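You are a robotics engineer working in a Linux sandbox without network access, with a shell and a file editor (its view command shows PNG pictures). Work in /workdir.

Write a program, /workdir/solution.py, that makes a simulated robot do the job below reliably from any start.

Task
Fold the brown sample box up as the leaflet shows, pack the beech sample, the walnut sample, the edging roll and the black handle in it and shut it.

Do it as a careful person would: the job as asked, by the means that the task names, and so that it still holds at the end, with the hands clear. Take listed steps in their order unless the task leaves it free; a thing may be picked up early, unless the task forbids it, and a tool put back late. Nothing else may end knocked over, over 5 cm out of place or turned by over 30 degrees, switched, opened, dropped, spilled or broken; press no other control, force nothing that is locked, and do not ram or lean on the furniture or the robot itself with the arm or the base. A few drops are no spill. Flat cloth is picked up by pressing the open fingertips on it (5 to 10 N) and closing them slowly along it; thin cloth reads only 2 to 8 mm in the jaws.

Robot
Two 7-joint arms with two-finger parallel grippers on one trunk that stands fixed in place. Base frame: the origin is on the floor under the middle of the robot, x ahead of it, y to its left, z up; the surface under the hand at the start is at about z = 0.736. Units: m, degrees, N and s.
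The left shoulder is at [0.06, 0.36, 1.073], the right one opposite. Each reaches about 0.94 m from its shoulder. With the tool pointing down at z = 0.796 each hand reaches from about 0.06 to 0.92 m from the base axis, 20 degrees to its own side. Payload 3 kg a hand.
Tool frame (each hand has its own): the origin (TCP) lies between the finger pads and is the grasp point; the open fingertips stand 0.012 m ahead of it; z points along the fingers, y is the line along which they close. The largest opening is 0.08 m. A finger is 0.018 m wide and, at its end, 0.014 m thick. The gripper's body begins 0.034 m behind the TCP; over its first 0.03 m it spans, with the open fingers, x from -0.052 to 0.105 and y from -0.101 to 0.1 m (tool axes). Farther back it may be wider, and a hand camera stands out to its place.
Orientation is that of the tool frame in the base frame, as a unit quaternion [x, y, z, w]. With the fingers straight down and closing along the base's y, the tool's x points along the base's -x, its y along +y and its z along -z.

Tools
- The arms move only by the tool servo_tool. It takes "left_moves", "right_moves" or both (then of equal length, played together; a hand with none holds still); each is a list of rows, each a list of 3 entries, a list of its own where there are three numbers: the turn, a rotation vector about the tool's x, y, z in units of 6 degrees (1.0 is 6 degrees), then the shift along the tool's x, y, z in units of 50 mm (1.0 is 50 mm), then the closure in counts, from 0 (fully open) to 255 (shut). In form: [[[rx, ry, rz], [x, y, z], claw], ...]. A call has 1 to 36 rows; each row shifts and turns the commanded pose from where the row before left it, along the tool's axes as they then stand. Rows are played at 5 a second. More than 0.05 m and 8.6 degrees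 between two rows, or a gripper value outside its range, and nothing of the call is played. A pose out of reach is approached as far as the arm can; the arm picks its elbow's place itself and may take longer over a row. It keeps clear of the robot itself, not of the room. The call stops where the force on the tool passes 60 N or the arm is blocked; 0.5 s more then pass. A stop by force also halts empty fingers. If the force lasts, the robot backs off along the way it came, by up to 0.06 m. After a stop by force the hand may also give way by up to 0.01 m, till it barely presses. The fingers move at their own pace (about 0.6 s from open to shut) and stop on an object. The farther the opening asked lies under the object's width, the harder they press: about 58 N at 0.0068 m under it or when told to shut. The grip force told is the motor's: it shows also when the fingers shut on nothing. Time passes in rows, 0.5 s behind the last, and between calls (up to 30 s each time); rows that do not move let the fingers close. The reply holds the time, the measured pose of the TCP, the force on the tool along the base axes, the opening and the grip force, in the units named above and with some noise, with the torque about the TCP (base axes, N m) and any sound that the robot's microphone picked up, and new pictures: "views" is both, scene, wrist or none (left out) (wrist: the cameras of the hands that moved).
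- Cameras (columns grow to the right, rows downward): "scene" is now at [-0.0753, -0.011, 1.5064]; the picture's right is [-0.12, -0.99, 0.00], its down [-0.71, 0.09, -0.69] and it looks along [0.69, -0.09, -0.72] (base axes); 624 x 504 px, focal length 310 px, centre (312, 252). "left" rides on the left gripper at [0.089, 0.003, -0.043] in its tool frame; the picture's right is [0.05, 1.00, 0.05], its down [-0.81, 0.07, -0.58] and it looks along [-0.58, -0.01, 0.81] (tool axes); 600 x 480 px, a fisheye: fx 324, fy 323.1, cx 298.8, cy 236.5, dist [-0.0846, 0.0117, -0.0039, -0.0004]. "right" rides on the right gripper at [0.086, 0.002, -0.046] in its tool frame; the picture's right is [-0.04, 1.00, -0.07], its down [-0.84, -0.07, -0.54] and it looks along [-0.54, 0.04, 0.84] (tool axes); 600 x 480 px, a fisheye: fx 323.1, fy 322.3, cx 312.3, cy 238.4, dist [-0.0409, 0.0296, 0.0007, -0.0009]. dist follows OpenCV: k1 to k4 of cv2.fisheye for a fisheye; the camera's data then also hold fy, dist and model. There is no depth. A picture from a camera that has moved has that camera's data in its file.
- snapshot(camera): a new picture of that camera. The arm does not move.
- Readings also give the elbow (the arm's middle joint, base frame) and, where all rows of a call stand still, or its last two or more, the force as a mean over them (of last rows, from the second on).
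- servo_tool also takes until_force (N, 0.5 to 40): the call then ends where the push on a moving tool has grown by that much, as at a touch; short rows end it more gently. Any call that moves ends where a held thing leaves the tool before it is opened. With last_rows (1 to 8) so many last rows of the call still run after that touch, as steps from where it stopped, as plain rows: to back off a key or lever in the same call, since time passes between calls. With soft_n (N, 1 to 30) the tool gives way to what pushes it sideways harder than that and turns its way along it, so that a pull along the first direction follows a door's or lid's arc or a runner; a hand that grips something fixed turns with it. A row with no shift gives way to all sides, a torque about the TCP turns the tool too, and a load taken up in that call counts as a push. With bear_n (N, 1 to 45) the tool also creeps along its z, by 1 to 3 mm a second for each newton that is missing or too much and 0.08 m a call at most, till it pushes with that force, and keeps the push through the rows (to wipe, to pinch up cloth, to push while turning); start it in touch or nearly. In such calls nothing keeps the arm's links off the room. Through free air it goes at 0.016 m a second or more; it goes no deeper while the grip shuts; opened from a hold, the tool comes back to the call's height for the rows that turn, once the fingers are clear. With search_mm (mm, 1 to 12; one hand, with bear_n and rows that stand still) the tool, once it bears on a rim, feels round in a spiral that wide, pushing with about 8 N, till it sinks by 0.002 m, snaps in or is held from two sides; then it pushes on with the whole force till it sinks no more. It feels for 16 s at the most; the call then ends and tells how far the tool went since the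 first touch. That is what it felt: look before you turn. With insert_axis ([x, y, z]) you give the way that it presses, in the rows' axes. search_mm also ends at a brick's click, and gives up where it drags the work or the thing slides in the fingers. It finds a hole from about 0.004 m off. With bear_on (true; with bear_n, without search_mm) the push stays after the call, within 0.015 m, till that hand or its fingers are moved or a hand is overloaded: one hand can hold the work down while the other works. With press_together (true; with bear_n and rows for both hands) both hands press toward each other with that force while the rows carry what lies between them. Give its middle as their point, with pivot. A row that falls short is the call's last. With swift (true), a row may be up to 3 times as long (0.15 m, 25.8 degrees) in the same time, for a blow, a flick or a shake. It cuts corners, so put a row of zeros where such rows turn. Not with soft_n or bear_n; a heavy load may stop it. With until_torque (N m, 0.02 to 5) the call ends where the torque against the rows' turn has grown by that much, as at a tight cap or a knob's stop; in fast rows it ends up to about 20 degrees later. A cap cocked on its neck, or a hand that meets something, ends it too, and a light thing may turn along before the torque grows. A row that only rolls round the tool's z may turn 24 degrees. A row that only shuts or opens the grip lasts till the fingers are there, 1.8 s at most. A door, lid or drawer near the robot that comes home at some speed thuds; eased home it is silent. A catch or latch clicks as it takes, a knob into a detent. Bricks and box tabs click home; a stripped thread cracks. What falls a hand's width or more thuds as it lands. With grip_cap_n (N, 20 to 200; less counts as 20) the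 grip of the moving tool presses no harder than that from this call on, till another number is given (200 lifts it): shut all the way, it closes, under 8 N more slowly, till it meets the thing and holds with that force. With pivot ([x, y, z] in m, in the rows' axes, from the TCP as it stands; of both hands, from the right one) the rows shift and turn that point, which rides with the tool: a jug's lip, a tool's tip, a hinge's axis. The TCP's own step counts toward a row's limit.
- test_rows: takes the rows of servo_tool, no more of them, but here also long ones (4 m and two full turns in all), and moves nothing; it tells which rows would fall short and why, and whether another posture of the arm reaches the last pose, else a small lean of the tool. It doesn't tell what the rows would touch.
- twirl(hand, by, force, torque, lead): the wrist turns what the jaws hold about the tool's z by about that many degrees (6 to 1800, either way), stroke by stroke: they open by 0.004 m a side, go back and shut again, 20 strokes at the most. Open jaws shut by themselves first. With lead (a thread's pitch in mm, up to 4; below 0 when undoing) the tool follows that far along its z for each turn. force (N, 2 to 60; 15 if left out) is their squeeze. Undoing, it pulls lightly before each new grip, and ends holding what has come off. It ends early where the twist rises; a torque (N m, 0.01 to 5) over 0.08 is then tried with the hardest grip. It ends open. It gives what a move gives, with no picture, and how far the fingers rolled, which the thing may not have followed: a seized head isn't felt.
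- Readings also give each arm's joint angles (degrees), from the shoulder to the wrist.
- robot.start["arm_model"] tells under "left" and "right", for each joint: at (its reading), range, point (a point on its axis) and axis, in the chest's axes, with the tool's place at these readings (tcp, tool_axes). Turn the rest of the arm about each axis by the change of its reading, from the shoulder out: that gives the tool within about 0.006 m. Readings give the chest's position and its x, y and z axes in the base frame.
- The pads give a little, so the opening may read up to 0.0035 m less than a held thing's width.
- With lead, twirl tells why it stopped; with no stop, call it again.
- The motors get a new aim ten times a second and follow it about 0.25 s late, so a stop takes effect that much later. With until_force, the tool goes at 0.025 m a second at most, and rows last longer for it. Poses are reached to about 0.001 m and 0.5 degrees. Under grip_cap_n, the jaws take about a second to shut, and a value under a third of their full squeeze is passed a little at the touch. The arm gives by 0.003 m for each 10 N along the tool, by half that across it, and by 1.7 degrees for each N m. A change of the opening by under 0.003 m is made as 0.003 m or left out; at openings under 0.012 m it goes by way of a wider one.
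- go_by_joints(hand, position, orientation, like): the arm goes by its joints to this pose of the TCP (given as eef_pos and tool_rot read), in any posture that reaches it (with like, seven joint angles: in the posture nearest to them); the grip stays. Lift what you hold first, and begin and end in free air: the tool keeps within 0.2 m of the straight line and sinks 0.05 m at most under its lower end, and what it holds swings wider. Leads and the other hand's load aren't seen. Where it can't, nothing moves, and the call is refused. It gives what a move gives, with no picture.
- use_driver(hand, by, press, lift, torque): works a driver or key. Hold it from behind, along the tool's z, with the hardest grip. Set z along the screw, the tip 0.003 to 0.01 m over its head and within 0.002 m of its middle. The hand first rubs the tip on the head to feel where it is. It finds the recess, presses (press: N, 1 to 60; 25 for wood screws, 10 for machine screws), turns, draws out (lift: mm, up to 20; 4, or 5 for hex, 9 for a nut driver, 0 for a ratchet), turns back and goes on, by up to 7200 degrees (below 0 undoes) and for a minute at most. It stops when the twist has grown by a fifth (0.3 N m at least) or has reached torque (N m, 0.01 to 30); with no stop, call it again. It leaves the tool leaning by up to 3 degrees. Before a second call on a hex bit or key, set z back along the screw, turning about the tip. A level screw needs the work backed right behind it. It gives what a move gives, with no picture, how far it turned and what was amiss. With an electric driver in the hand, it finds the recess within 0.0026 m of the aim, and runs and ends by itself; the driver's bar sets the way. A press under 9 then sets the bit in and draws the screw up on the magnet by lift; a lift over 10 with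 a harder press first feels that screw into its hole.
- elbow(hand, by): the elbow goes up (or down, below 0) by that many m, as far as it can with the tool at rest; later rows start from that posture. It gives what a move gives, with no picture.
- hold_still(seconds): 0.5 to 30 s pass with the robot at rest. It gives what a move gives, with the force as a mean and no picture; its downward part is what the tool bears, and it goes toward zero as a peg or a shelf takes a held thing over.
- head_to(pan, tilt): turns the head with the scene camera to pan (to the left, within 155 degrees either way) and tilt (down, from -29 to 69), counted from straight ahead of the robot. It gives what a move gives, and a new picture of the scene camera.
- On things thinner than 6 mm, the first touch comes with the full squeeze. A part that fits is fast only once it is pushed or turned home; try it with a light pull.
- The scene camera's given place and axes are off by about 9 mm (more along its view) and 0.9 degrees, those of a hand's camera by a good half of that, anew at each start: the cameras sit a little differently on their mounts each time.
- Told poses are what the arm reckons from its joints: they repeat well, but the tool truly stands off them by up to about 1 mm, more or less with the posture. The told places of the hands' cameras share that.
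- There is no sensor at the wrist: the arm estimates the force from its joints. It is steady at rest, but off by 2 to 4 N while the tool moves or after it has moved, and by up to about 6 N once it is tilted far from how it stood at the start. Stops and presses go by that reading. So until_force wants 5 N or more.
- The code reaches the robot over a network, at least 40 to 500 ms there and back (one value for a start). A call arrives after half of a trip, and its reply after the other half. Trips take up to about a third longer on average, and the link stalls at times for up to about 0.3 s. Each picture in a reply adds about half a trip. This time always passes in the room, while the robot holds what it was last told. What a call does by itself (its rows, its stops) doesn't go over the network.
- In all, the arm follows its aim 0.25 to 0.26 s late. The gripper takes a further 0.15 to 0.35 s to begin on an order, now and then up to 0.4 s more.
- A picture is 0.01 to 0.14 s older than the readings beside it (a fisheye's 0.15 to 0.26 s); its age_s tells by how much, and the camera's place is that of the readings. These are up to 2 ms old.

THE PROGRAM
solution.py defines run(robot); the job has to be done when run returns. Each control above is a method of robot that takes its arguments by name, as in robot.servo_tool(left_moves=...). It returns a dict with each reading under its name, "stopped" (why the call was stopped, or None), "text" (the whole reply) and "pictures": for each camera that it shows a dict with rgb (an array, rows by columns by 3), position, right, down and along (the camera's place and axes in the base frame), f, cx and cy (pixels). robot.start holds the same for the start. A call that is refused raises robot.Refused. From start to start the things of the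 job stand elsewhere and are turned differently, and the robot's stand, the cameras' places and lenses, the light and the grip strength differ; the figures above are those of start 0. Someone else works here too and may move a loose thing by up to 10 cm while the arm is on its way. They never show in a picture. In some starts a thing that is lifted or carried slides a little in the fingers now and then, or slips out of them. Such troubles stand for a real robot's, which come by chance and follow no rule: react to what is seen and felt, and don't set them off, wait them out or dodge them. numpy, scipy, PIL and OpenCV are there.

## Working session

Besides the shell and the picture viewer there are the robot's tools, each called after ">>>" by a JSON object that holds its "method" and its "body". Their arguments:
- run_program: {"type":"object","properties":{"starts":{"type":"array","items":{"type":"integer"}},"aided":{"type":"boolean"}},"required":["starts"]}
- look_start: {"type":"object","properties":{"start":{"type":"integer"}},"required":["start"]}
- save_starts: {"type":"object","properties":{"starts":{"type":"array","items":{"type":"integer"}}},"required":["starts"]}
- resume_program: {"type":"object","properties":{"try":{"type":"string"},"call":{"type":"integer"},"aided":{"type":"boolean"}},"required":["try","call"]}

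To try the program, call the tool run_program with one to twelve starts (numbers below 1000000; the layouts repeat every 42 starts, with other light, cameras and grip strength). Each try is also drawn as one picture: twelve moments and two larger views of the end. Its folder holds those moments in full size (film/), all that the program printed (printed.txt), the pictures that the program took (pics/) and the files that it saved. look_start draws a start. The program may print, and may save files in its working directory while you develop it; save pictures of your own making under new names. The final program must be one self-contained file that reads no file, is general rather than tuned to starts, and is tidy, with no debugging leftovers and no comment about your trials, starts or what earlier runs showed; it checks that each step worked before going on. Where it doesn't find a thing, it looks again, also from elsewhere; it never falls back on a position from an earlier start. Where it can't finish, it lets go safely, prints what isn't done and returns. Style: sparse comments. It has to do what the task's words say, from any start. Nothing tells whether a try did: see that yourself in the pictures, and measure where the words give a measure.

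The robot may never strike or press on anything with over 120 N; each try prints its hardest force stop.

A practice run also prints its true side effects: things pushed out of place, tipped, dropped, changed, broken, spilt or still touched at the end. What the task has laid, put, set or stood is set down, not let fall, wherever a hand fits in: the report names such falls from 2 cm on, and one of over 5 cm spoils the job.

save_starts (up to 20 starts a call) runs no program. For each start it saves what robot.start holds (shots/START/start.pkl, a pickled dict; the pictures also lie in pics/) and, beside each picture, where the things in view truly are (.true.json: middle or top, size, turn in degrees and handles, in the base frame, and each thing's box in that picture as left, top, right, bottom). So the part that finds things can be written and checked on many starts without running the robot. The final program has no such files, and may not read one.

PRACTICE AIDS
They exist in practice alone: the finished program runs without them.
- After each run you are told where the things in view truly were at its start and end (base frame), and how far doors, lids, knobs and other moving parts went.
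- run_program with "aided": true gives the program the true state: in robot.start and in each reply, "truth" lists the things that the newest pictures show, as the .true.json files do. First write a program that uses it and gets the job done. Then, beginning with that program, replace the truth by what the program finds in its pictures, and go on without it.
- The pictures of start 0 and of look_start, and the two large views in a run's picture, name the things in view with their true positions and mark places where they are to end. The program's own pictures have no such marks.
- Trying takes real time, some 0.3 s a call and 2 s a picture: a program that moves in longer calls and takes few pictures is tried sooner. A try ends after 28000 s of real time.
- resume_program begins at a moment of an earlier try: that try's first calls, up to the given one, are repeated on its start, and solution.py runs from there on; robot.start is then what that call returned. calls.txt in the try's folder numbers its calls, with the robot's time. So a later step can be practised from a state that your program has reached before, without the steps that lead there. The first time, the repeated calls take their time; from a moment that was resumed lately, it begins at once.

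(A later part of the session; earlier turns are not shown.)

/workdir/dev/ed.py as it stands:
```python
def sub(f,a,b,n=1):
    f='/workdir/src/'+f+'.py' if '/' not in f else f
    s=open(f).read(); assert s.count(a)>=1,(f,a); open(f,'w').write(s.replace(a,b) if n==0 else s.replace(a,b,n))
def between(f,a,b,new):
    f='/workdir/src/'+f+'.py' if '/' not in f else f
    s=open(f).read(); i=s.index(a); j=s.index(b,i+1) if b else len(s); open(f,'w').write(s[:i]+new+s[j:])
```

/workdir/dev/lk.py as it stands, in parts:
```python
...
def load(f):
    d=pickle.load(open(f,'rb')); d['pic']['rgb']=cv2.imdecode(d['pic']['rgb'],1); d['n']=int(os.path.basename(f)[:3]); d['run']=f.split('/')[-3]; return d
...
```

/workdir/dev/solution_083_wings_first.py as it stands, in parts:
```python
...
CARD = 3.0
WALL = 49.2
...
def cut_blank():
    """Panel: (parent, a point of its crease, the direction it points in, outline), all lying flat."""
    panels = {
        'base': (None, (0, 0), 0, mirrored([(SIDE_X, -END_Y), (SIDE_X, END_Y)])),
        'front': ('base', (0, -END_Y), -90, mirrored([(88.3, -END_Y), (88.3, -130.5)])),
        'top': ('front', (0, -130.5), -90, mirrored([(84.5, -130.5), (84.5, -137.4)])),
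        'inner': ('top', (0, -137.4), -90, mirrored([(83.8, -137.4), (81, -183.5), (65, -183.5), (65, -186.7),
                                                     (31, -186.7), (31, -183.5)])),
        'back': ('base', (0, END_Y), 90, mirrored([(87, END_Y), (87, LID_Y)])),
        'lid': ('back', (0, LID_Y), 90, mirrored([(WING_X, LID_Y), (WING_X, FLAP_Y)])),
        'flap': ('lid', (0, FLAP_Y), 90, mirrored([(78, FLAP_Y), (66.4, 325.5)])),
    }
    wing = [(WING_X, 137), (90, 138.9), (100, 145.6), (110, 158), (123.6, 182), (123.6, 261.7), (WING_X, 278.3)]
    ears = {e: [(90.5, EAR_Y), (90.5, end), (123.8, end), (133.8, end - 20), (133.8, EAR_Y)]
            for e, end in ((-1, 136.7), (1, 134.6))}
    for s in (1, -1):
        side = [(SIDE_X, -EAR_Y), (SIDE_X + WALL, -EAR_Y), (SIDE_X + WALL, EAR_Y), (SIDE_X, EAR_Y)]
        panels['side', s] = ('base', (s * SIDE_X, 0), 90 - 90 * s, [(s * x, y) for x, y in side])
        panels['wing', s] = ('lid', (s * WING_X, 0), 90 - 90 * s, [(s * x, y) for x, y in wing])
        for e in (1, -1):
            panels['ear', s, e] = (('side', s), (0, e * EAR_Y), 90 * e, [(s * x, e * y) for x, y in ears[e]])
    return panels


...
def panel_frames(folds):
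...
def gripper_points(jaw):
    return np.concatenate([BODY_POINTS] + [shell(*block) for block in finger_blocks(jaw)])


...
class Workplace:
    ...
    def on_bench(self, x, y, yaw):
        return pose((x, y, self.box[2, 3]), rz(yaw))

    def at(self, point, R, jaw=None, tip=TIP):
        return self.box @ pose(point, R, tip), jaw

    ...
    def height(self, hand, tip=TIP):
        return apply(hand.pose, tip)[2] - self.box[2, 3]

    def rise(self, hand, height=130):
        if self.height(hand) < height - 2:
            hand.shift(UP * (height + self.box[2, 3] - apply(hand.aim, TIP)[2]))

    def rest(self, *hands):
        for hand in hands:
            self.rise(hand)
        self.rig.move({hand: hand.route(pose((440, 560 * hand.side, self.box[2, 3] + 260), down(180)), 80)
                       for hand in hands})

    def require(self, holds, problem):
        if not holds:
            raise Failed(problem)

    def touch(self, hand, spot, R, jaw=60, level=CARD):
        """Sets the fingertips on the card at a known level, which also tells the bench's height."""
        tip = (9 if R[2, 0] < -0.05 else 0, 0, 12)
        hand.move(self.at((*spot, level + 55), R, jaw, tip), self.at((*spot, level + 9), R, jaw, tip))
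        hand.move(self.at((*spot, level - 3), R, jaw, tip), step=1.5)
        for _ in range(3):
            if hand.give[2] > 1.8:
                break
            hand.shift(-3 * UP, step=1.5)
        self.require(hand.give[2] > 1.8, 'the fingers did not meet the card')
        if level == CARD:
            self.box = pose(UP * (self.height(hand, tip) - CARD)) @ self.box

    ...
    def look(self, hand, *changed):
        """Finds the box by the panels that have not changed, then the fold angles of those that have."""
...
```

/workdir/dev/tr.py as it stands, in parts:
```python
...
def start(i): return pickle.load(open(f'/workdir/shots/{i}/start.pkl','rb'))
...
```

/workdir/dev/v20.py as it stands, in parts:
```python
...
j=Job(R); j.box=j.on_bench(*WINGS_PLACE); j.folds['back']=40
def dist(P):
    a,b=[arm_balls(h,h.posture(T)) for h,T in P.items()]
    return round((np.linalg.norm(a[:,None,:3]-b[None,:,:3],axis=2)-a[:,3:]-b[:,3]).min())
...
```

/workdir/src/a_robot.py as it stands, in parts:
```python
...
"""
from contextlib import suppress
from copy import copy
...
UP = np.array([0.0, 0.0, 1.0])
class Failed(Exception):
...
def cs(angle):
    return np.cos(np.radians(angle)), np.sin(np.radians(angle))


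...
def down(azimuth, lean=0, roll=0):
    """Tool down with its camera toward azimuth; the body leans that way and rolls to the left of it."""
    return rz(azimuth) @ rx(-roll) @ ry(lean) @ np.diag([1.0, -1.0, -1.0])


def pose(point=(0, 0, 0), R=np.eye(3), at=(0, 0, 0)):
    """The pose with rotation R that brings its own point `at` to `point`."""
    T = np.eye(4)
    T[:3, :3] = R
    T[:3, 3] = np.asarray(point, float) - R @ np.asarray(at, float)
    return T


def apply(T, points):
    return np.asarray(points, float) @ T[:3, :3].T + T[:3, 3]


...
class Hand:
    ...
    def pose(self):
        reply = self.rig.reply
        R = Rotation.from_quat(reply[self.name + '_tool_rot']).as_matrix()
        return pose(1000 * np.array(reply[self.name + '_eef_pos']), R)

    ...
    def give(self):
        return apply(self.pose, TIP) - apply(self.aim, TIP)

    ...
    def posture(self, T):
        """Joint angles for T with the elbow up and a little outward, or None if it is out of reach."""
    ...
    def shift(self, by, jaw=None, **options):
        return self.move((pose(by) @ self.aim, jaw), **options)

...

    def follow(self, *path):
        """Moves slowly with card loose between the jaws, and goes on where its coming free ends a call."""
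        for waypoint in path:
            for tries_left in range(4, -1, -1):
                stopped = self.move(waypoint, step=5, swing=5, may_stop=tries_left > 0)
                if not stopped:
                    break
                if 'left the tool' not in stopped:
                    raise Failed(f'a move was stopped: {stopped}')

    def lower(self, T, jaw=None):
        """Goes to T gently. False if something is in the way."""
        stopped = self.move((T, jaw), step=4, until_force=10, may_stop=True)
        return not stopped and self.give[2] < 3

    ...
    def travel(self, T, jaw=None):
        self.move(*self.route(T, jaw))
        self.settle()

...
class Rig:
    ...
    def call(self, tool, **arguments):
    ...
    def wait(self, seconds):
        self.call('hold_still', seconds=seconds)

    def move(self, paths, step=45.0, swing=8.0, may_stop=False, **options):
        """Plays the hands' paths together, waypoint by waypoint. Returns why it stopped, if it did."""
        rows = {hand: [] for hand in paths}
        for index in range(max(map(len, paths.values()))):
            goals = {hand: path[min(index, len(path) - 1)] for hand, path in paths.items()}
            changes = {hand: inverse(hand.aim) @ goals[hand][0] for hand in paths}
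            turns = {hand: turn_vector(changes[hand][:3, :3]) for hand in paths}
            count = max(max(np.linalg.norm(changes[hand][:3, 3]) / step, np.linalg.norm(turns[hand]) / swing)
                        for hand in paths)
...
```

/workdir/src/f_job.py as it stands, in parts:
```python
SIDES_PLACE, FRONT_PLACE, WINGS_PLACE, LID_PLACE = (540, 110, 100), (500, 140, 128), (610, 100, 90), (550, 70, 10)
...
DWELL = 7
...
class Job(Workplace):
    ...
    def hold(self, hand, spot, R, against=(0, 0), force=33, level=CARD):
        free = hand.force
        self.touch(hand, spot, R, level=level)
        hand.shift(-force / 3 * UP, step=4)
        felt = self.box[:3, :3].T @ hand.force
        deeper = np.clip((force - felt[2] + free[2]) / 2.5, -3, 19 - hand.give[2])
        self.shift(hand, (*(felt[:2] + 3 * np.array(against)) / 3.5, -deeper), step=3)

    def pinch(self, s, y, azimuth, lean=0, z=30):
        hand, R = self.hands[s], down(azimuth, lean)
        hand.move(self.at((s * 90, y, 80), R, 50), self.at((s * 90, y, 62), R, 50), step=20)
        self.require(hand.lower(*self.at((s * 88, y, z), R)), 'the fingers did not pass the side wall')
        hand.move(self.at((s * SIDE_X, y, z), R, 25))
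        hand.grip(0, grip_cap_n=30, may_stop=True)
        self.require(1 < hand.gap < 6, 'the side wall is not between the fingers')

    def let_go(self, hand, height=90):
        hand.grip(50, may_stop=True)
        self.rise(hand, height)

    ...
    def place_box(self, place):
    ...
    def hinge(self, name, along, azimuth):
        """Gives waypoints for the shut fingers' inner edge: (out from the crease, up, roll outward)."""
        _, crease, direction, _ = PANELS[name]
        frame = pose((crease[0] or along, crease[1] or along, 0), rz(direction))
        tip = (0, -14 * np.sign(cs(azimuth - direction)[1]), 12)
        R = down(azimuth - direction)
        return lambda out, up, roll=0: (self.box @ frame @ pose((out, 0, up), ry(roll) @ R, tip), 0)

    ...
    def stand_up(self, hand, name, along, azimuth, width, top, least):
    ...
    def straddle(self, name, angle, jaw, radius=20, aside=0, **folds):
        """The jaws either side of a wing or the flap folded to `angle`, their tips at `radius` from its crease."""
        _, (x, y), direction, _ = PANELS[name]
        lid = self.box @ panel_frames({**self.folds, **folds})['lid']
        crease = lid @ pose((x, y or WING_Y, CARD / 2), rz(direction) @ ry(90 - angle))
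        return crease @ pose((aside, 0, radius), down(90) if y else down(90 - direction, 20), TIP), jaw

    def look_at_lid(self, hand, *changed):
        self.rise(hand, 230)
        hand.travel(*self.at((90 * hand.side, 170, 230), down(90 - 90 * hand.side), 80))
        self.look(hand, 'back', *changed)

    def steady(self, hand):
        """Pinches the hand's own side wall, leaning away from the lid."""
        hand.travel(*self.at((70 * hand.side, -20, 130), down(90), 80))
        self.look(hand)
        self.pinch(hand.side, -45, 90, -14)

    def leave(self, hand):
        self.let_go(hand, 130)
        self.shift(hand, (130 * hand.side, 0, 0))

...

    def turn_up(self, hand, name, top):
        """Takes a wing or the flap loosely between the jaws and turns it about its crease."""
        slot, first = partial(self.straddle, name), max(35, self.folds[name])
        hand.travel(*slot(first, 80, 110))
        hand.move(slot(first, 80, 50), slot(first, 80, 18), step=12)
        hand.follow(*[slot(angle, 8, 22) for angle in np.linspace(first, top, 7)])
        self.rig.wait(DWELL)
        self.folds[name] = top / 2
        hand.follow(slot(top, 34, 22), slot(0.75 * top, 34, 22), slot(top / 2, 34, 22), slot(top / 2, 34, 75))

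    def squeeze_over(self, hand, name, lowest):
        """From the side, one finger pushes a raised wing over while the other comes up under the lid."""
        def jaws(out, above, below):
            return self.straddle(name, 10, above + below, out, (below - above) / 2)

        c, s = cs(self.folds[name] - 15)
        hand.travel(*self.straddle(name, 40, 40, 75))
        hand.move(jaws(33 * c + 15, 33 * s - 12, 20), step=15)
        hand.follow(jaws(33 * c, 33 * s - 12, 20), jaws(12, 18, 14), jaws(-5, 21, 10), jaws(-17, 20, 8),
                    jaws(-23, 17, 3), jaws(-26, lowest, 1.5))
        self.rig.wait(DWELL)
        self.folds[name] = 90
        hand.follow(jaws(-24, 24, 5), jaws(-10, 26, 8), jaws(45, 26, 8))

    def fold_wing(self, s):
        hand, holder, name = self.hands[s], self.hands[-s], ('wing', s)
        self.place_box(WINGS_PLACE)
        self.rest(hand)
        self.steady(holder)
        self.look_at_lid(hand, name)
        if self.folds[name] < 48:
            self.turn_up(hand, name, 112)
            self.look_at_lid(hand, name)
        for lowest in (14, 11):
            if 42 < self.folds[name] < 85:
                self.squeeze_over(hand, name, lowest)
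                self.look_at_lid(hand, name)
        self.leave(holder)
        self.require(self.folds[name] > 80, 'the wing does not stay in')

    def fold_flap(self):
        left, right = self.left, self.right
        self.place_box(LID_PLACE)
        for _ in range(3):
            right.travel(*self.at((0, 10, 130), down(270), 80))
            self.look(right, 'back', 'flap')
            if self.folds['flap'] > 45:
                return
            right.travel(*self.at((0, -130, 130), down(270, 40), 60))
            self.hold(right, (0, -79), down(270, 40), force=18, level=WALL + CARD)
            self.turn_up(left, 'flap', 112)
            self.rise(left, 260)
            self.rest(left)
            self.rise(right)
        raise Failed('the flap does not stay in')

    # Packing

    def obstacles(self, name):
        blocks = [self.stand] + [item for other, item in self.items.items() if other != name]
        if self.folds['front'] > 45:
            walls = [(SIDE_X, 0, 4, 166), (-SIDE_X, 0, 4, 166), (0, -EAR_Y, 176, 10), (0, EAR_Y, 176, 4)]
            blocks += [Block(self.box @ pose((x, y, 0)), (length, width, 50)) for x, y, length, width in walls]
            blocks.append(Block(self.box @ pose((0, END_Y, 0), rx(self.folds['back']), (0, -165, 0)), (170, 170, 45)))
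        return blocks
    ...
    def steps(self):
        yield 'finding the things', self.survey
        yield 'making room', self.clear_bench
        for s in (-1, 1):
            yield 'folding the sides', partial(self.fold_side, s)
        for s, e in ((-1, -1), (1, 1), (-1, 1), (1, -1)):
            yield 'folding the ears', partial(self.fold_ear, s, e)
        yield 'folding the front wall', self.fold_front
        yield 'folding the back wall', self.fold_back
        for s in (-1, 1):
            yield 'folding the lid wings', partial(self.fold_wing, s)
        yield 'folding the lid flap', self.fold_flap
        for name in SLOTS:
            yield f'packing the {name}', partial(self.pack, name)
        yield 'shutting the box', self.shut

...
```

```bash
cd /workdir && grep -n "WINGS_PLACE, LID_PLACE =" dev/src_v083/f_job.py; cat > dev/v21.py <<'E'
from v20 import *
for place in ((610,100,90),(640,100,90)):
  j.box=j.on_bench(*place)
  for s,spots in ((-1,[((68,200),down(0,18)),((68,222),down(0,18)),((60,222),down(0,18))]),(1,[((-45,165),down(180,15)),((-45,222),down(180,15)),((-50,222),down(180,18))])):
    sp=j.hinge(('wing',s),240+5*s,90)
    P=[sp(32*cs(a)[0],32*cs(a)[1],r)[0] for a,r in ((20,14),(95,26),(125,24),(158,17))]+[sp(42,110,10)[0]]
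    print(place,s,*[j.hands[s].posture(T) for T in P])
    for spot,R in spots:
        H=j.at((*spot,3),R)[0]
        G=lambda T,g:apply(T,gripper_points(g))
        print('  ',spot,j.hands[-s].posture(H),[dist({j.hands[-s]:H,j.hands[s]:T}) for T in P],[round(np.linalg.norm(G(H,60)[:,None]-G(T,0)[None],axis=2).min()) for T in P])
E
cd dev; python3 v21.py; python3 -c "
import pickle;print(pickle.load(open('/workdir/shots/0/start.pkl','rb'))['arm_model']['left']['range'])"
```

```text
3:SIDES_PLACE, FRONT_PLACE, WINGS_PLACE, LID_PLACE = (540, 110, 100), (500, 140, 128), (660, 100, 100), (550, 70, 10)
(610, 100, 90) -1 [ 17.  30.  21. 147. -15.  -4.  50.] [ 29.  28.  24. 135.  96.   6. -46.] [ 29.  30.  25. 133.  88.   3. -38.] [ 47.  31.  10. 134.  67.   5. -11.] [ 25.   7.  20. 151.  17.  15.  29.]
   (68, 200) [  17.   24.   15.  146.   83.    9. -142.] [114, 27, 14, 26, 96] [75, 66, 47, 20, 110]
   (68, 222) [  19.   23.   15.  148.   91.    9. -148.] [113, 24, 10, 16, 95] [75, 67, 47, 21, 110]
   (60, 222) [  20.   23.   15.  148.   91.    9. -147.] [105, 16, 2, 9, 86] [67, 59, 40, 14, 103]
(610, 100, 90) 1 [ 15.  19.  15. 155.  91.   7. -62.] [ 13.  15.  15. 155.  96.  19. -68.] [ 16.  17.  15. 153.  98.  16. -66.] [ 22.  21.  15. 151.  96.   8. -59.] [ 10.  -8.  15. 169.  38.  19. -11.]
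   (-45, 165) [  5.  45.  33. 124. -48.  13. -15.] [88, 109, 86, 48, 171] [57, 50, 36, 15, 84]
   (-45, 222) [ 11.  40.  29. 131. -54.   7.  -4.] [78, 104, 79, 33, 143] [48, 40, 20, 3, 84]
   (-50, 222) [  9.  41.  29. 131. -59.   3.  -2.] [94, 119, 94, 49, 160] [57, 49, 29, 6, 94]
(640, 100, 90) -1 [ 39.  28.  10. 138.  56.   6.  -9.] [ 24.  30.  26. 133.  84.   6. -38.] [ 24.  32.  27. 133.  73.   2. -27.] [  8.  39.  28. 133. -47.   4.  77.] [ 19.  10.  23. 147.  12.  17.  30.]
   (68, 200) [  12.   26.   18.  144.   71.    9. -133.] [60, 29, 22, 65, 95] [75, 66, 47, 20, 110]
   (68, 222) [  16.   24.   16.  146.   80.    9. -139.] [53, 25, 16, 63, 93] [75, 67, 47, 21, 110]
   (60, 222) [  17.   25.   16.  145.   80.    9. -138.] [46, 17, 8, 56, 85] [67, 59, 40, 14, 103]
(640, 100, 90) 1 [ 12.  21.  15. 152.  79.   7. -52.] [ 10.  17.  15. 152.  89.  19. -63.] [ 14.  19.  15. 150.  90.  16. -61.] [ 19.  22.  15. 148.  85.   9. -51.] [  7.  -5.  15. 164.  33.  19. -10.]
   (-45, 165) [  2.  48.  35. 120. -47.  16. -19.] [94, 110, 87, 55, 173] [57, 50, 36, 15, 84]
   (-45, 222) [  8.  43.  31. 127. -50.  10. -11.] [78, 102, 77, 34, 145] [48, 40, 20, 3, 84]
   (-50, 222) [  6.  43.  31. 129. -51.   6. -11.] [94, 118, 93, 50, 162] [57, 49, 29, 6, 94]
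[[-164.0, 164.0], [-99.0, 99.0], [-164.0, 164.0], [6.0, 174.0], [-164.0, 164.0], [-33.0, 179.0], [-209.0, 119.0]]
```

```bash
cd /workdir && python3 - <<'E'
import sys; sys.path.insert(0,'dev')
from ed import *
between('a_robot',"    def follow(self","    def lower(self",'')
sub('a_robot',"    def move(self, paths,",'''    def follow(self, paths):
        """Moves slowly with card loose between the jaws, and goes on where its coming free ends a call."""
        for waypoints in zip(*paths.values()):
            goals = {hand: [waypoint] for hand, waypoint in zip(paths, waypoints)}
            for _ in range(6):
                stopped = self.move(goals, step=5, swing=5, may_stop=True)
                if 'left the tool' not in (stopped or ''):
                    break
            if stopped:
                raise Failed(f'a move was stopped: {stopped}')

    def move(self, paths,''')
between('f_job',"    def turn_up(","    def fold_flap(",
'''    def turn_up(self, hand, name, top):
        """Takes a wing or the flap loosely between the jaws and turns it about its crease."""
        slot, first = partial(self.straddle, name), max(35, self.folds[name])
        hand.travel(*slot(first, 80, 110))
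        hand.move(slot(first, 80, 50), slot(first, 80, 18), step=12)
        self.rig.follow({hand: [slot(angle, 8, 22) for angle in np.linspace(first, top, 7)]})
        self.rig.wait(DWELL)
        self.folds[name] = top / 2
        self.rig.follow({hand: [slot(share * top, 34, 22) for share in (1, 0.75, 0.5)]})
        hand.move(slot(top / 2, 34, 75), step=12)

    def raise_wing(self, s):
        hand, holder, name = self.hands[s], self.hands[-s], ('wing', s)
        self.place_box(WINGS_PLACE)
        self.rest(hand)
        self.steady(holder)
        self.look_at_lid(hand, name)
        self.turn_up(hand, name, 110)
        self.leave(holder)
        self.look_at_lid(hand, name)
        self.require(self.folds[name] > 42, 'the wing does not stay up')

    def fold_wings(self):
        """From both sides at once, a finger pushes each wing over while the other comes up under the lid."""
        def jaws(s, out, above, below):
            return self.straddle(('wing', s), 10, above + below, out, (below - above) / 2)

        def meeting(s, off=0):
            c, sn = cs(min(self.folds['wing', s], 80) - 15)
            return jaws(s, 33 * c + off, 33 * sn - 12, 20)

        def both(*steps):
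            return {hand: [jaws(s, *step) for step in steps] for s, hand in self.hands.items()}

        wings = ('wing', 1), ('wing', -1)
        for s in (1, -1):
            if self.folds['wing', s] <= 42:
                self.raise_wing(s)
        self.place_box(WINGS_PLACE)
        for lowest in (14, 12, 10, None):
            self.rest(self.left)
            self.look_at_lid(self.right, *wings)
            if lowest is None or min(map(self.folds.get, wings)) > 84:
                break
            for s in (-1, 1):
                self.hands[s].travel(*self.straddle(('wing', s), 40, 40, 75))
                self.hands[s].move(meeting(s, 15), step=15)
            self.rig.follow({hand: [meeting(s)] for s, hand in self.hands.items()})
            self.rig.follow(both((12, 18, 14), (0, 22, 9), (-9, 21, 5), (-16, 18, 3), (-23, lowest, 1.5)))
            self.rig.wait(DWELL)
            self.folds.update(dict.fromkeys(wings, 90))
            self.rig.follow(both((-20, 24, 5), (-8, 26, 8), (45, 26, 8)))
        self.require(min(map(self.folds.get, wings)) > 80, 'the wings do not stay in')

''')
sub('f_job',"""        for s in (-1, 1):
            yield 'folding the lid wings', partial(self.fold_wing, s)
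""","""        for s in (1, -1):
            yield 'folding the lid wings', partial(self.raise_wing, s)
        yield 'folding the lid wings', self.fold_wings
""")
sub('f_job',"""        for s in (1, -1):
            if self.folds['wing', s] <= 42:
                self.raise_wing(s)
""","")
E
dev/build "RETRY=False; UNTIL=13"
```

```text
(no output)
```

>>> {"method": "resume_program", "body": {"try": "088_start190", "call": 329, "aided": true}}

```text
start 190: the program ran to its end; ended at 799 s after 107 calls; force stops 1, the hardest at 101 N; side effects: none; picture: runs/094_start190/film.png
truly, at the start (base frame, m): brown sample box middle [0.682, 0.057, 0.75], turned 9.0 degrees; beech sample middle [0.715, -0.166, 0.758], turned -117.0 degrees; brown sample box inside top [0.682, 0.059, 0.752], turned 9.0 degrees; walnut sample middle [0.63, -0.243, 0.758], turned -172.0 degrees; edging roll middle [0.784, -0.365, 0.758], turned 155.0 degrees; black handle middle [0.822, -0.254, 0.755], turned 66.0 degrees; brown sample box left side middle [0.572, 0.039, 0.75], turned to 0.0 degrees (shut 90.0, open 0.0); brown sample box left back ear middle [0.556, 0.144, 0.75], turned to 0.0 degrees (shut 90.0, open 0.0); brown sample box left front ear middle [0.589, -0.067, 0.75], turned to -0.0 degrees (shut 90.0, open 0.0); brown sample box left lid wing middle [0.549, 0.249, 0.75], turned to 0.0 degrees (shut 90.0, open 0.0); aerial coupler middle [0.516, -0.613, 0.767], turned -92.0 degrees; brown sample box back wall middle [0.665, 0.162, 0.75], turned to -0.0 degrees (shut 90.0, open 0.0); brown sample box inner wall middle [0.707, -0.103, 0.75], turned to 0.0 degrees (shut 90.0, open 0.0); brown sample box wall top middle [0.703, -0.075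, 0.75], turned to -0.0 degrees (shut 90.0, open 0.0); brown sample box front wall middle [0.699, -0.048, 0.75], turned to -0.0 degrees (shut 90.0, open 0.0); large grommet cover middle [0.586, -0.627, 0.766], turned -92.0 degrees
truly, at the end (base frame, m): brown sample box middle [0.625, 0.027, 0.75], turned 82.0 degrees; beech sample middle [0.72, -0.185, 0.758], turned -90.0 degrees; brown sample box inside top [0.623, 0.028, 0.752], turned 82.0 degrees; walnut sample middle [0.63, -0.243, 0.758], turned -172.0 degrees; edging roll middle [0.784, -0.365, 0.758], turned 155.0 degrees; black handle middle [0.822, -0.254, 0.755], turned 66.0 degrees; brown sample box left lid wing middle [0.429, -0.035, 0.828], turned to 70.3 degrees (shut 90.0, open 0.0); brown sample box right lid wing middle [0.452, 0.146, 0.826], turned to 52.8 degrees (shut 90.0, open 0.0); brown sample box lid middle [0.435, 0.054, 0.811], turned to -2.6 degrees (shut 90.0, open 0.0); brown sample box lid flap middle [0.351, 0.065, 0.856], turned to -1.2 degrees (shut 90.0, open 0.0); brown sample box left back ear middle [0.54, -0.02, 0.774], turned to 90.6 degrees (shut 90.0, open 0.0); brown sample box right back ear middle [0.556, 0.096, 0.774], turned to 90.2 degrees (shut 90.0, open 0.0); brown sample box back wall middle [0.523, 0.041, 0.763], turned to 30.6 degrees (shut 90.0, open 0.0); brown sample box left side middle [0.613, -0.058, 0.775], turned to 91.5 degrees (shut 90.0, open 0.0); brown sample box right side middle [0.637, 0.113, 0.775], turned to 91.0 degrees (shut 90.0, open 0.0); brown sample box inner wall middle [0.699, 0.017, 0.775], turned to 87.5 degrees (shut 90.0, open 0.0)
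truly, parts that move: brown sample box left side turns from 90 (shut) to 0 (open) degrees: 0 at the start, 0 to 91.6 on the way, 91.5 at the end; brown sample box left back ear turns from 90 (shut) to 0 (open) degrees: 0 at the start, 0 to 91.1 on the way, 90.6 at the end; brown sample box left front ear turns from 90 (shut) to 0 (open) degrees: -0 at the start, -0 to 89.6 on the way, 89.6 at the end; brown sample box left lid wing turns from 90 (shut) to 0 (open) degrees: 0 at the start, 0 to 147 on the way, 70.3 at the end; brown sample box back wall turns from 90 (shut) to 0 (open) degrees: -0 at the start, -0 to 40 on the way, 30.6 at the end; brown sample box inner wall turns from 90 (shut) to 0 (open) degrees: 0 at the start, 0 to 87.5 on the way, 87.5 at the end; brown sample box wall top turns from 90 (shut) to 0 (open) degrees: -0 at the start, -0 to 91.7 on the way, 91.6 at the end; brown sample box front wall turns from 90 (shut) to 0 (open) degrees: -0 at the start, -0 to 89.4 on the way, 89.4 at the end
```

```bash
cd /workdir && grep -v 'held thing' runs/094_start190/log.txt; dev/t 94_190 396 600 150 | grep -v '^[0-9]* [a-z_]*$' | grep -v 'snaps t[0-9]*$'
```

```text
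resumed /workdir/runs/088_start190/ck_9.pkl
10  the lid wings c365 t672 wing+=4/1
11  the lid wings c401 t738 wing-=0/0 arms(23, 389)
   426 box moved [-69.9 -12.5] -8.1
  ! 430 STOP row 4 (left hand): the force on the tool passed its limit a
  FAILED 430 a move was stopped: stopped in row 4 (left hand): the force on the tool passed its limit at 101 N (the readings are from after the stop); the commanded pose is now the measured one
12  the lid wings c434 t798 wing+=26/53 back=28/31 wing+=36/53 body(-7, 429) q5(-135, 428)
FAILED stop
real 191
397 rise l:e -0.0 -2.1 0.8
401 run hold_ t740
402 rest l:e 1.8 -3.5 1.8
407 fold_wings l:F -2 -1 -0
408 travel l:e 2.2 -0.4 0.9
409 settle go_by t754 l:e -0.4 -0.1 -0.0
410 fold_wings l:F -1 3 1
412 follow wing+=74 wing-=92 box -7 -2 3 y-2 t1 l:F 3 3 1 r:F -5 -0 -0
413 follow back=32 lid=-1 wing+=63 wing-=106 box -55 -16 52 y-18 t27
414 follow wing-=130 box -63 -14 51 y-18 t26 l:e 1.3 -0.0 1.3
415 follow wing-=147 box -73 -13 54 y-18 t28
416 follow wing+=55 wing-=102 box -84 -11 54 y-17 t27 l:e -0.1 0.1 0.5
417 fold_wings hold_ t771
418 follow wing-=92 box -86 -14 56 y-19 t29 r:F -0 -0 -0
419 follow wing-=71 box -74 -14 46 y-16 t22 l:F -1 2 2
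420 follow back=28 lid=-3 wing+=53 box -70 -12 13 y-8 t9
423 rise back=31 box -70 -13 1 y-8 t0
427 travel box -0 -1 1 y0 t0 l:F 1 -2 -1
430 fold_wings l:e -1.0 -0.9 1.7 l:F -2 2 8
431 stand_back snaps t798 l:e 0.0 0.0 0.0
```

```bash
cd /workdir && python3 - <<'E'
import sys; sys.path.insert(0,'dev')
from ed import *
between('a_robot',"    def follow(self","    def move(self, paths,",'')
sub('a_robot',"    def lower(self",'''    def follow(self, *path):
        """Moves slowly with card loose between the jaws, and goes on where its coming free ends a call."""
        for waypoint in path:
            for _ in range(6):
                stopped = self.move(waypoint, step=5, swing=5, may_stop=True)
                if 'left the tool' not in (stopped or ''):
                    break
            if stopped:
                raise Failed(f'a move was stopped: {stopped}')

    def lower(self''')
sub('f_job','(610, 100, 90)','(660, 100, 100)')
between('f_job',"    def steady(","    def fold_flap(",
'''    def steady(self, hand, y, lean=0):
        hand.travel(*self.at((70 * hand.side, -20, 130), down(90), 80))
        self.look(hand)
        self.pinch(hand.side, y, 90, lean)

    def leave(self, hand):
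        self.let_go(hand, 130)
        self.shift(hand, (130 * hand.side, 0, 0))

    def fold_back(self):
        """Lifts the box to get a right finger under the lid's edge, then swings the back wall up with the lid."""
        left, right = self.left, self.right

        def under(back, lid=0, lift=0, off=0, out=0):
            angle = np.interp(back, (10, 35), (50, 25))
            c, s = cs(angle)
            T, jaw = self.straddle(('wing', -1), angle, 80, 42 * c - 22 + out, 42 * s - 40 + off, back=back, lid=lid)
            return pose(lift * UP) @ T, jaw

        self.place_box(WINGS_PLACE)
        right.travel(*self.at((-190, 200, 170), down(90), 80))
        self.steady(left, -45, -17)
        lowered = pose(-3 * UP) @ left.aim
        left.shift(46 * UP, step=8)
        right.travel(*under(-2, 0, 46, 10, 90))
        right.move(under(-2, 0, 46, 10), under(-2, 0, 46), step=12)
        self.rig.move({left: [(lowered, None)], right: [under(16, 3)]}, step=4)
        self.require(left.give[2] < 10, 'the box slid in the fingers')
        right.move(*[under(back, back / 8) for back in range(20, 91, 5)])
        self.rig.wait(DWELL)
        self.folds['back'] = 40
        right.move(*map(under, range(90, 35, -6)), under(36, out=65))
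        self.leave(left)
        self.look_at_lid(right)
        self.require(self.folds['back'] > 28, 'the back wall does not stay up')

    def turn_up(self, hand, name, top):
        """Takes a wing or the flap loosely between the jaws and turns it about its crease."""
        slot, first = partial(self.straddle, name), max(35, self.folds[name])
        hand.travel(*slot(first, 80, 110))
        hand.move(slot(first, 80, 50), slot(first, 80, 18), step=12)
        hand.follow(*[slot(angle, 8, 22) for angle in np.linspace(first, top, 6)])
        self.rig.wait(DWELL)
        self.folds[name] = top / 2
        hand.follow(*[slot(share * top, 34, 22) for share in (1, 0.75, 0.5)])
        hand.move(slot(top / 2, 34, 90), step=12)

    @contextmanager
    def lid_laid_down(self, holder, spot, R, against):
        """Tips the box back till its lid lies on the bench, and holds it there."""
        back = self.folds['back']

        def on_lid(angle, off=0):
            lid = self.box @ panel_frames({**self.folds, 'back': angle})['lid']
            return lid @ pose((*spot, CARD + off), R, (9, 0, 12)), 60

        holder.travel(*on_lid(back, 90))
        holder.move(on_lid(back, 12), step=20)
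        holder.move(*map(on_lid, np.linspace(back, 4, 8)), step=8)
        self.folds['back'] = 0
        try:
            self.hold(holder, spot, R, against)
            yield
        finally:
            self.folds['back'] = back
        holder.move(on_lid(0), step=4)
        holder.move(*map(on_lid, np.linspace(4, back, 8)), step=8)
        holder.move(on_lid(back, 90))

    def fold_wing(self, s):
        hand, holder, name = self.hands[s], self.hands[-s], ('wing', s)
        spot, R = ((68, 208), down(0, 18)) if s < 0 else ((-45, 168), down(180, 15))
        self.place_box(WINGS_PLACE)
        self.rest(holder)
        self.look_at_lid(hand, name)
        if self.folds[name] < 26:
            self.steady(holder, -20)
            self.look(hand, 'back')
            self.turn_up(hand, name, 85)
            self.leave(holder)
        self.rest(hand)
        self.look_at_lid(holder)
        with self.lid_laid_down(holder, spot, R, (s, 0)):
            self.stand_up(hand, name, 240 + 5 * s, 90, 42.1, 158, 80)
            self.rest(hand)

''')
sub('f_job',"""        for s in (1, -1):
            yield 'folding the lid wings', partial(self.raise_wing, s)
        yield 'folding the lid wings', self.fold_wings
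""","""        for s in (-1, 1):
            yield 'folding the lid wings', partial(self.fold_wing, s)
""")
sub('a_robot','from contextlib import suppress','from contextlib import contextmanager, suppress')
sub('e_place',"""        hand.move(self.at((*spot, level + 55), R, jaw, tip), self.at((*spot, level + 9), R, jaw, tip))
""","""        heights = (55, 9) if self.height(hand) > level + 25 else (9,)
        hand.move(*[self.at((*spot, level + height), R, jaw, tip) for height in heights])
""")
E
grep -n "self.hold(\|self.touch(" src/*.py | cut -c1-140; dev/build "RETRY=False; UNTIL=12"
```

```text
src/e_place.py:185:        self.touch(left, (0, 30), R)
src/f_job.py:22:        self.touch(hand, spot, R, level=level)
src/f_job.py:99:            self.hold(left, (0, 30), down(180 - self.yaw, 10), force=22)
src/f_job.py:178:        self.hold(holder, spot, R, (s, 0))
src/f_job.py:285:        self.hold(left, (15, -113), down(0), level=WALL + CARD)
src/f_job.py:386:            self.hold(holder, spot, R, against)
src/f_job.py:420:            self.hold(right, (0, -79), down(270, 40), force=18, level=WALL + CARD)
src/f_job.py:650:        self.hold(right, (0, -79), down(270, 40), force=12, level=WALL + CARD)
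```

```bash
cd /workdir && sed -i 's/> level + 25 else (9,)/> level + 20 else (9,)/' src/e_place.py; dev/build "RETRY=False; UNTIL=12"
```

```text
(no output)
```

>>> {"method": "resume_program", "body": {"try": "080_start190", "call": 293, "aided": true}}

```text
start 190: the program ran to its end; ended at 878 s after 184 calls; force stops 0; side effects: none; picture: runs/095_start190/film.png
truly, at the start (base frame, m): brown sample box middle [0.682, 0.057, 0.75], turned 9.0 degrees; beech sample middle [0.715, -0.166, 0.758], turned -117.0 degrees; brown sample box inside top [0.682, 0.059, 0.752], turned 9.0 degrees; walnut sample middle [0.63, -0.243, 0.758], turned -172.0 degrees; edging roll middle [0.784, -0.365, 0.758], turned 155.0 degrees; black handle middle [0.822, -0.254, 0.755], turned 66.0 degrees; brown sample box left side middle [0.572, 0.039, 0.75], turned to 0.0 degrees (shut 90.0, open 0.0); brown sample box left back ear middle [0.556, 0.144, 0.75], turned to 0.0 degrees (shut 90.0, open 0.0); brown sample box left front ear middle [0.589, -0.067, 0.75], turned to -0.0 degrees (shut 90.0, open 0.0); brown sample box left lid wing middle [0.549, 0.249, 0.75], turned to 0.0 degrees (shut 90.0, open 0.0); aerial coupler middle [0.516, -0.613, 0.767], turned -92.0 degrees; brown sample box back wall middle [0.665, 0.162, 0.75], turned to -0.0 degrees (shut 90.0, open 0.0); brown sample box inner wall middle [0.707, -0.103, 0.75], turned to 0.0 degrees (shut 90.0, open 0.0); brown sample box wall top middle [0.703, -0.075, 0.75], turned to -0.0 degrees (shut 90.0, open 0.0); brown sample box front wall middle [0.699, -0.048, 0.75], turned to -0.0 degrees (shut 90.0, open 0.0); large grommet cover middle [0.586, -0.627, 0.766], turned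 -92.0 degrees
truly, at the end (base frame, m): brown sample box middle [0.549, 0.072, 0.75], turned 10.0 degrees; beech sample middle [0.72, -0.185, 0.758], turned -90.0 degrees; brown sample box inside top [0.549, 0.074, 0.752], turned 10.0 degrees; walnut sample middle [0.63, -0.243, 0.758], turned -172.0 degrees; edging roll middle [0.784, -0.365, 0.758], turned 155.0 degrees; black handle middle [0.822, -0.254, 0.755], turned 66.0 degrees; brown sample box wall top middle [0.563, -0.005, 0.799], turned to 91.6 degrees (shut 90.0, open 0.0); brown sample box inner wall middle [0.562, -0.001, 0.775], turned to 87.5 degrees (shut 90.0, open 0.0); brown sample box left side middle [0.465, 0.057, 0.775], turned to 91.4 degrees (shut 90.0, open 0.0); brown sample box right side middle [0.634, 0.087, 0.775], turned to 91.3 degrees (shut 90.0, open 0.0); brown sample box front wall middle [0.563, -0.008, 0.775], turned to 89.4 degrees (shut 90.0, open 0.0); brown sample box left back ear middle [0.478, 0.139, 0.774], turned to 89.6 degrees (shut 90.0, open 0.0); brown sample box right back ear middle [0.593, 0.159, 0.774], turned to 90.4 degrees (shut 90.0, open 0.0); brown sample box right front ear middle [0.619, 0.005, 0.774], turned to 89.6 degrees (shut 90.0, open 0.0); brown sample box back wall middle [0.531, 0.172, 0.765], turned to 35.9 degrees (shut 90.0, open 0.0); brown sample box lid middle [0.517, 0.253, 0.823], turned to -0.8 degrees (shut 90.0, open 0.0)
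truly, parts that move: brown sample box left side turns from 90 (shut) to 0 (open) degrees: 0 at the start, 0 to 91.4 on the way, 91.4 at the end; brown sample box left back ear turns from 90 (shut) to 0 (open) degrees: 0 at the start, 0 to 91.1 on the way, 89.6 at the end; brown sample box left front ear turns from 90 (shut) to 0 (open) degrees: -0 at the start, -0 to 89.6 on the way, 89.6 at the end; brown sample box left lid wing turns from 90 (shut) to 0 (open) degrees: 0 at the start, 0 to 153.2 on the way, 90.6 at the end; brown sample box back wall turns from 90 (shut) to 0 (open) degrees: -0 at the start, -1.3 to 43.7 on the way, 35.9 at the end; brown sample box inner wall turns from 90 (shut) to 0 (open) degrees: 0 at the start, 0 to 87.5 on the way, 87.5 at the end; brown sample box wall top turns from 90 (shut) to 0 (open) degrees: -0 at the start, -0 to 91.7 on the way, 91.6 at the end; brown sample box front wall turns from 90 (shut) to 0 (open) degrees: -0 at the start, -0 to 89.4 on the way, 89.4 at the end
```

```bash
cd /workdir && grep -v 'held thing' runs/095_start190/log.txt; dev/t 95_190 314 600 150 | grep -v '^[0-9]* [a-z_]*$' | grep -v '_* t[0-9]*$'
```

```text
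resumed /workdir/runs/080_start190/ck_8.pkl
9  the back wall c332 t620 body(6, 319) q5(-135, 320)
10  the lid wings c391 t733 wing-=0/2
11  the lid wings c454 t849 wing+=2/0
  FAILED 471 a fold cannot be made out
12 g the lid flap c475 t876
FAILED stop
real 310
316 pinch l:g2.8
318 travel r:e -0.8 -0.5 0.5
321 fold_back lid=7 wing-=2 box 0 -0 4 y-0 t2 l:e 0.2 -0.2 3.1 l:F -1 2 8
324 fold_back lid=0 wing-=2
325 let_go l:F -1 -0 1 r:e -0.1 -0.4 -0.7
326 rise l:e 0.5 0.4 -0.7
327 leave back=40
343 pinch l:g2.8
348 follow back=44 wing-=16 r:g10.1
349 follow wing-=26 box 2 -2 3 y0 t1 l:e 1.8 -0.6 -0.3 r:F -3 2 0
350 follow wing-=37
351 follow back=42 wing-=49 r:e -1.3 0.1 0.7
352 follow wing-=61
353 follow back=40 lid=2 wing-=71
355 follow back=41 wing-=53
356 follow lid=0 wing-=40 box 0 -1 3 y0 t1 l:e 0.1 0.1 -0.4 r:e 0.4 -0.1 -0.1 r:F 1 -0 -2
372 touch l:e 0.8 -0.6 3.0 l:F -0 1 9
373 hold l:e 0.8 -0.6 13.6 l:F 2 7 39
374 hold l:e 1.0 -2.7 11.4 l:F 3 1 30
378 fold_over wing-=126 r:e -7.2 -1.0 7.2 r:F -4 1 1
379 fold_over wing-=142 r:e -0.4 -1.2 1.4
380 fold_over wing-=153
382 fold_over wing-=91
383 fold_over r:e 0.6 -0.7 0.0
386 rise r:F 0 0 -3
388 lid_laid_down l:e 1.0 -0.1 0.4 l:F -1 -1 1
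392 rest r:e 0.3 0.8 -1.1
397 travel r:e -1.1 -0.8 1.6
398 settle go_by t747 r:e 0.1 0.3 0.4
402 lower r:e -0.0 0.2 -1.1
404 pinch r:g2.8
409 follow back=40 lid=-2 wing+=16 l:g10.1
410 follow wing+=12 l:e 4.1 1.5 -1.3 l:g12.2
411 follow back=38 lid=-0 wing+=33 box -1 -1 3 y1 t1 l:e 0.6 -0.8 0.1 r:e -1.1 -1.1 -0.9
412 follow wing+=32
413 follow wing+=39
414 follow wing+=49 l:e -0.0 0.6 0.5 l:F 4 2 2 r:e -2.3 -1.6 -0.5
415 follow wing+=60
416 follow wing+=71
418 follow wing+=51 l:e 0.1 -0.6 0.1
419 follow wing+=40 l:F -0 1 1 r:e -1.1 -0.9 -0.9
428 settle go_by t798 r:e 0.4 -0.0 0.3
435 touch box -0 16 47 y1 t34 r:e -0.5 -0.1 2.8 r:F 0 2 3
436 hold l:e -0.3 0.9 0.6 r:e -0.5 -0.1 13.4 r:F -4 10 27
437 hold r:e -0.1 -3.0 15.4 r:F -4 4 29
438 travel l:e 0.1 -1.3 -0.9
441 fold_over wing+=125 l:e 6.6 -1.8 7.0
442 fold_over wing+=143 l:e -0.1 -1.8 0.7
443 fold_over wing+=156
445 fold_over wing+=92
446 fold_over l:e -1.0 -0.6 -0.5
451 lid_laid_down r:e -0.4 0.2 0.3 r:F 0 1 -2
456 travel r:e 1.1 -0.1 0.4
462 pinch box -1 1 3 y-0 t1 r:g2.8
464 let_go box -1 2 1 y0 t0 l:e 0.3 -0.7 -1.0
465 rise r:e -0.4 0.0 -0.1
```

```bash
cd /workdir && python3 - <<'E'
import sys; sys.path.insert(0,'dev')
from ed import *
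between('f_job',"    def fold_flap(","    # Packing",
'''    def fold_flap(self):
        left, right = self.left, self.right
        self.place_box(LID_PLACE)
        right.travel(*self.at((0, -130, 130), down(270, 40), 60))
        self.hold(right, (0, -77), down(270, 40), force=18, level=WALL + CARD)
        self.look_at_lid(left, 'flap')
        self.turn_up(left, 'flap', 114)
        self.look_at_lid(left, 'flap')
        self.rest(left)
        self.rise(right)
        self.require(self.folds['flap'] > 42, 'the flap does not stay in')

''')
sub('f_job',"(10, 35), (50, 25)","(10, 35), (54, 25)")
sub('f_job',"left.shift(46 * UP","left.shift(48 * UP")
sub('f_job',"under(-2, 0, 46","under(-2, 0, 48",0)
E
dev/build "RETRY=False"
```

```text
(no output)
```

>>> {"method": "resume_program", "body": {"try": "095_start190", "call": 454, "aided": true}}

```text
start 190: the program ran to its end; ended at 935 s after 48 calls; force stops 0; side effects: none; picture: runs/096_start190/film.png
truly, at the start (base frame, m): brown sample box middle [0.682, 0.057, 0.75], turned 9.0 degrees; beech sample middle [0.715, -0.166, 0.758], turned -117.0 degrees; brown sample box inside top [0.682, 0.059, 0.752], turned 9.0 degrees; walnut sample middle [0.63, -0.243, 0.758], turned -172.0 degrees; edging roll middle [0.784, -0.365, 0.758], turned 155.0 degrees; black handle middle [0.822, -0.254, 0.755], turned 66.0 degrees; brown sample box left side middle [0.572, 0.039, 0.75], turned to 0.0 degrees (shut 90.0, open 0.0); brown sample box left back ear middle [0.556, 0.144, 0.75], turned to 0.0 degrees (shut 90.0, open 0.0); brown sample box left front ear middle [0.589, -0.067, 0.75], turned to -0.0 degrees (shut 90.0, open 0.0); brown sample box left lid wing middle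 [0.549, 0.249, 0.75], turned to 0.0 degrees (shut 90.0, open 0.0); aerial coupler middle [0.516, -0.613, 0.767], turned -92.0 degrees; brown sample box back wall middle [0.665, 0.162, 0.75], turned to -0.0 degrees (shut 90.0, open 0.0); brown sample box inner wall middle [0.707, -0.103, 0.75], turned to 0.0 degrees (shut 90.0, open 0.0); brown sample box wall top middle [0.703, -0.075, 0.75], turned to -0.0 degrees (shut 90.0, open 0.0); brown sample box front wall middle [0.699, -0.048, 0.75], turned to -0.0 degrees (shut 90.0, open 0.0); large grommet cover middle [0.586, -0.627, 0.766], turned -92.0 degrees
truly, at the end (base frame, m): brown sample box middle [0.553, 0.05, 0.75], turned 10.0 degrees; beech sample middle [0.72, -0.185, 0.758], turned -90.0 degrees; brown sample box inside top [0.553, 0.052, 0.752], turned 10.0 degrees; walnut sample middle [0.63, -0.243, 0.758], turned -172.0 degrees; edging roll middle [0.784, -0.365, 0.758], turned 155.0 degrees; black handle middle [0.822, -0.254, 0.755], turned 66.0 degrees; brown sample box wall top middle [0.567, -0.027, 0.799], turned to 91.8 degrees (shut 90.0, open 0.0); brown sample box inner wall middle [0.566, -0.023, 0.775], turned to 87.4 degrees (shut 90.0, open 0.0); brown sample box front wall middle [0.568, -0.03, 0.775], turned to 89.4 degrees (shut 90.0, open 0.0); brown sample box left side middle [0.468, 0.035, 0.775], turned to 91.3 degrees (shut 90.0, open 0.0); brown sample box right side middle [0.638, 0.066, 0.775], turned to 91.2 degrees (shut 90.0, open 0.0); brown sample box right lid wing middle [0.601, 0.242, 0.836], turned to 92.3 degrees (shut 90.0, open 0.0); brown sample box right back ear middle [0.597, 0.138, 0.774], turned to 90.2 degrees (shut 90.0, open 0.0); brown sample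 box left back ear middle [0.482, 0.117, 0.774], turned to 89.5 degrees (shut 90.0, open 0.0); brown sample box lid flap middle [0.508, 0.3, 0.879], turned to 51.9 degrees (shut 90.0, open 0.0); brown sample box back wall middle [0.535, 0.151, 0.764], turned to 33.3 degrees (shut 90.0, open 0.0)
truly, parts that move: brown sample box left side turns from 90 (shut) to 0 (open) degrees: 0 at the start, 0 to 91.4 on the way, 91.3 at the end; brown sample box left back ear turns from 90 (shut) to 0 (open) degrees: 0 at the start, 0 to 91.1 on the way, 89.5 at the end; brown sample box left front ear turns from 90 (shut) to 0 (open) degrees: -0 at the start, -0 to 89.6 on the way, 89.6 at the end; brown sample box left lid wing turns from 90 (shut) to 0 (open) degrees: 0 at the start, 0 to 153.2 on the way, 90.6 at the end; brown sample box back wall turns from 90 (shut) to 0 (open) degrees: -0 at the start, -1.3 to 43.7 on the way, 33.3 at the end; brown sample box inner wall turns from 90 (shut) to 0 (open) degrees: 0 at the start, 0 to 87.5 on the way, 87.4 at the end; brown sample box wall top turns from 90 (shut) to 0 (open) degrees: -0 at the start, -0 to 91.8 on the way, 91.8 at the end; brown sample box front wall turns from 90 (shut) to 0 (open) degrees: -0 at the start, -0 to 89.9 on the way, 89.4 at the end
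```

```bash
cd /workdir && grep -v 'held thing' runs/096_start190/log.txt; dev/t 96_190 466 505 150 | grep -v '^[0-9]* [a-z_]*$' | grep -v '_* t[0-9]*$'
```

```text
resumed /workdir/runs/095_start190/ck_11.pkl
  FAILED 496 a fold cannot be made out
12 g the lid flap c500 t933 back=34/36 flap=4/0 back=32/33
FAILED stop
real 85
472 touch r:e 0.2 -0.3 2.6 r:F -1 0 5
473 hold r:e 0.2 0.2 8.4 r:F -5 0 20
474 hold r:e 1.6 -0.3 6.6 r:F 1 1 15
476 settle go_by t891 l:e 0.9 0.5 0.5
480 turn_up l:e 0.9 -0.7 -0.1
481 follow flap=4 l:g12.2 r:F 0 1 1
482 follow lid=1 flap=31 box 0 6 1 y-0 t0 l:g3.0
485 follow flap=59 box 0 -6 1 y-0 t0 l:e -0.3 0.5 0.1
492 turn_up back=33
```

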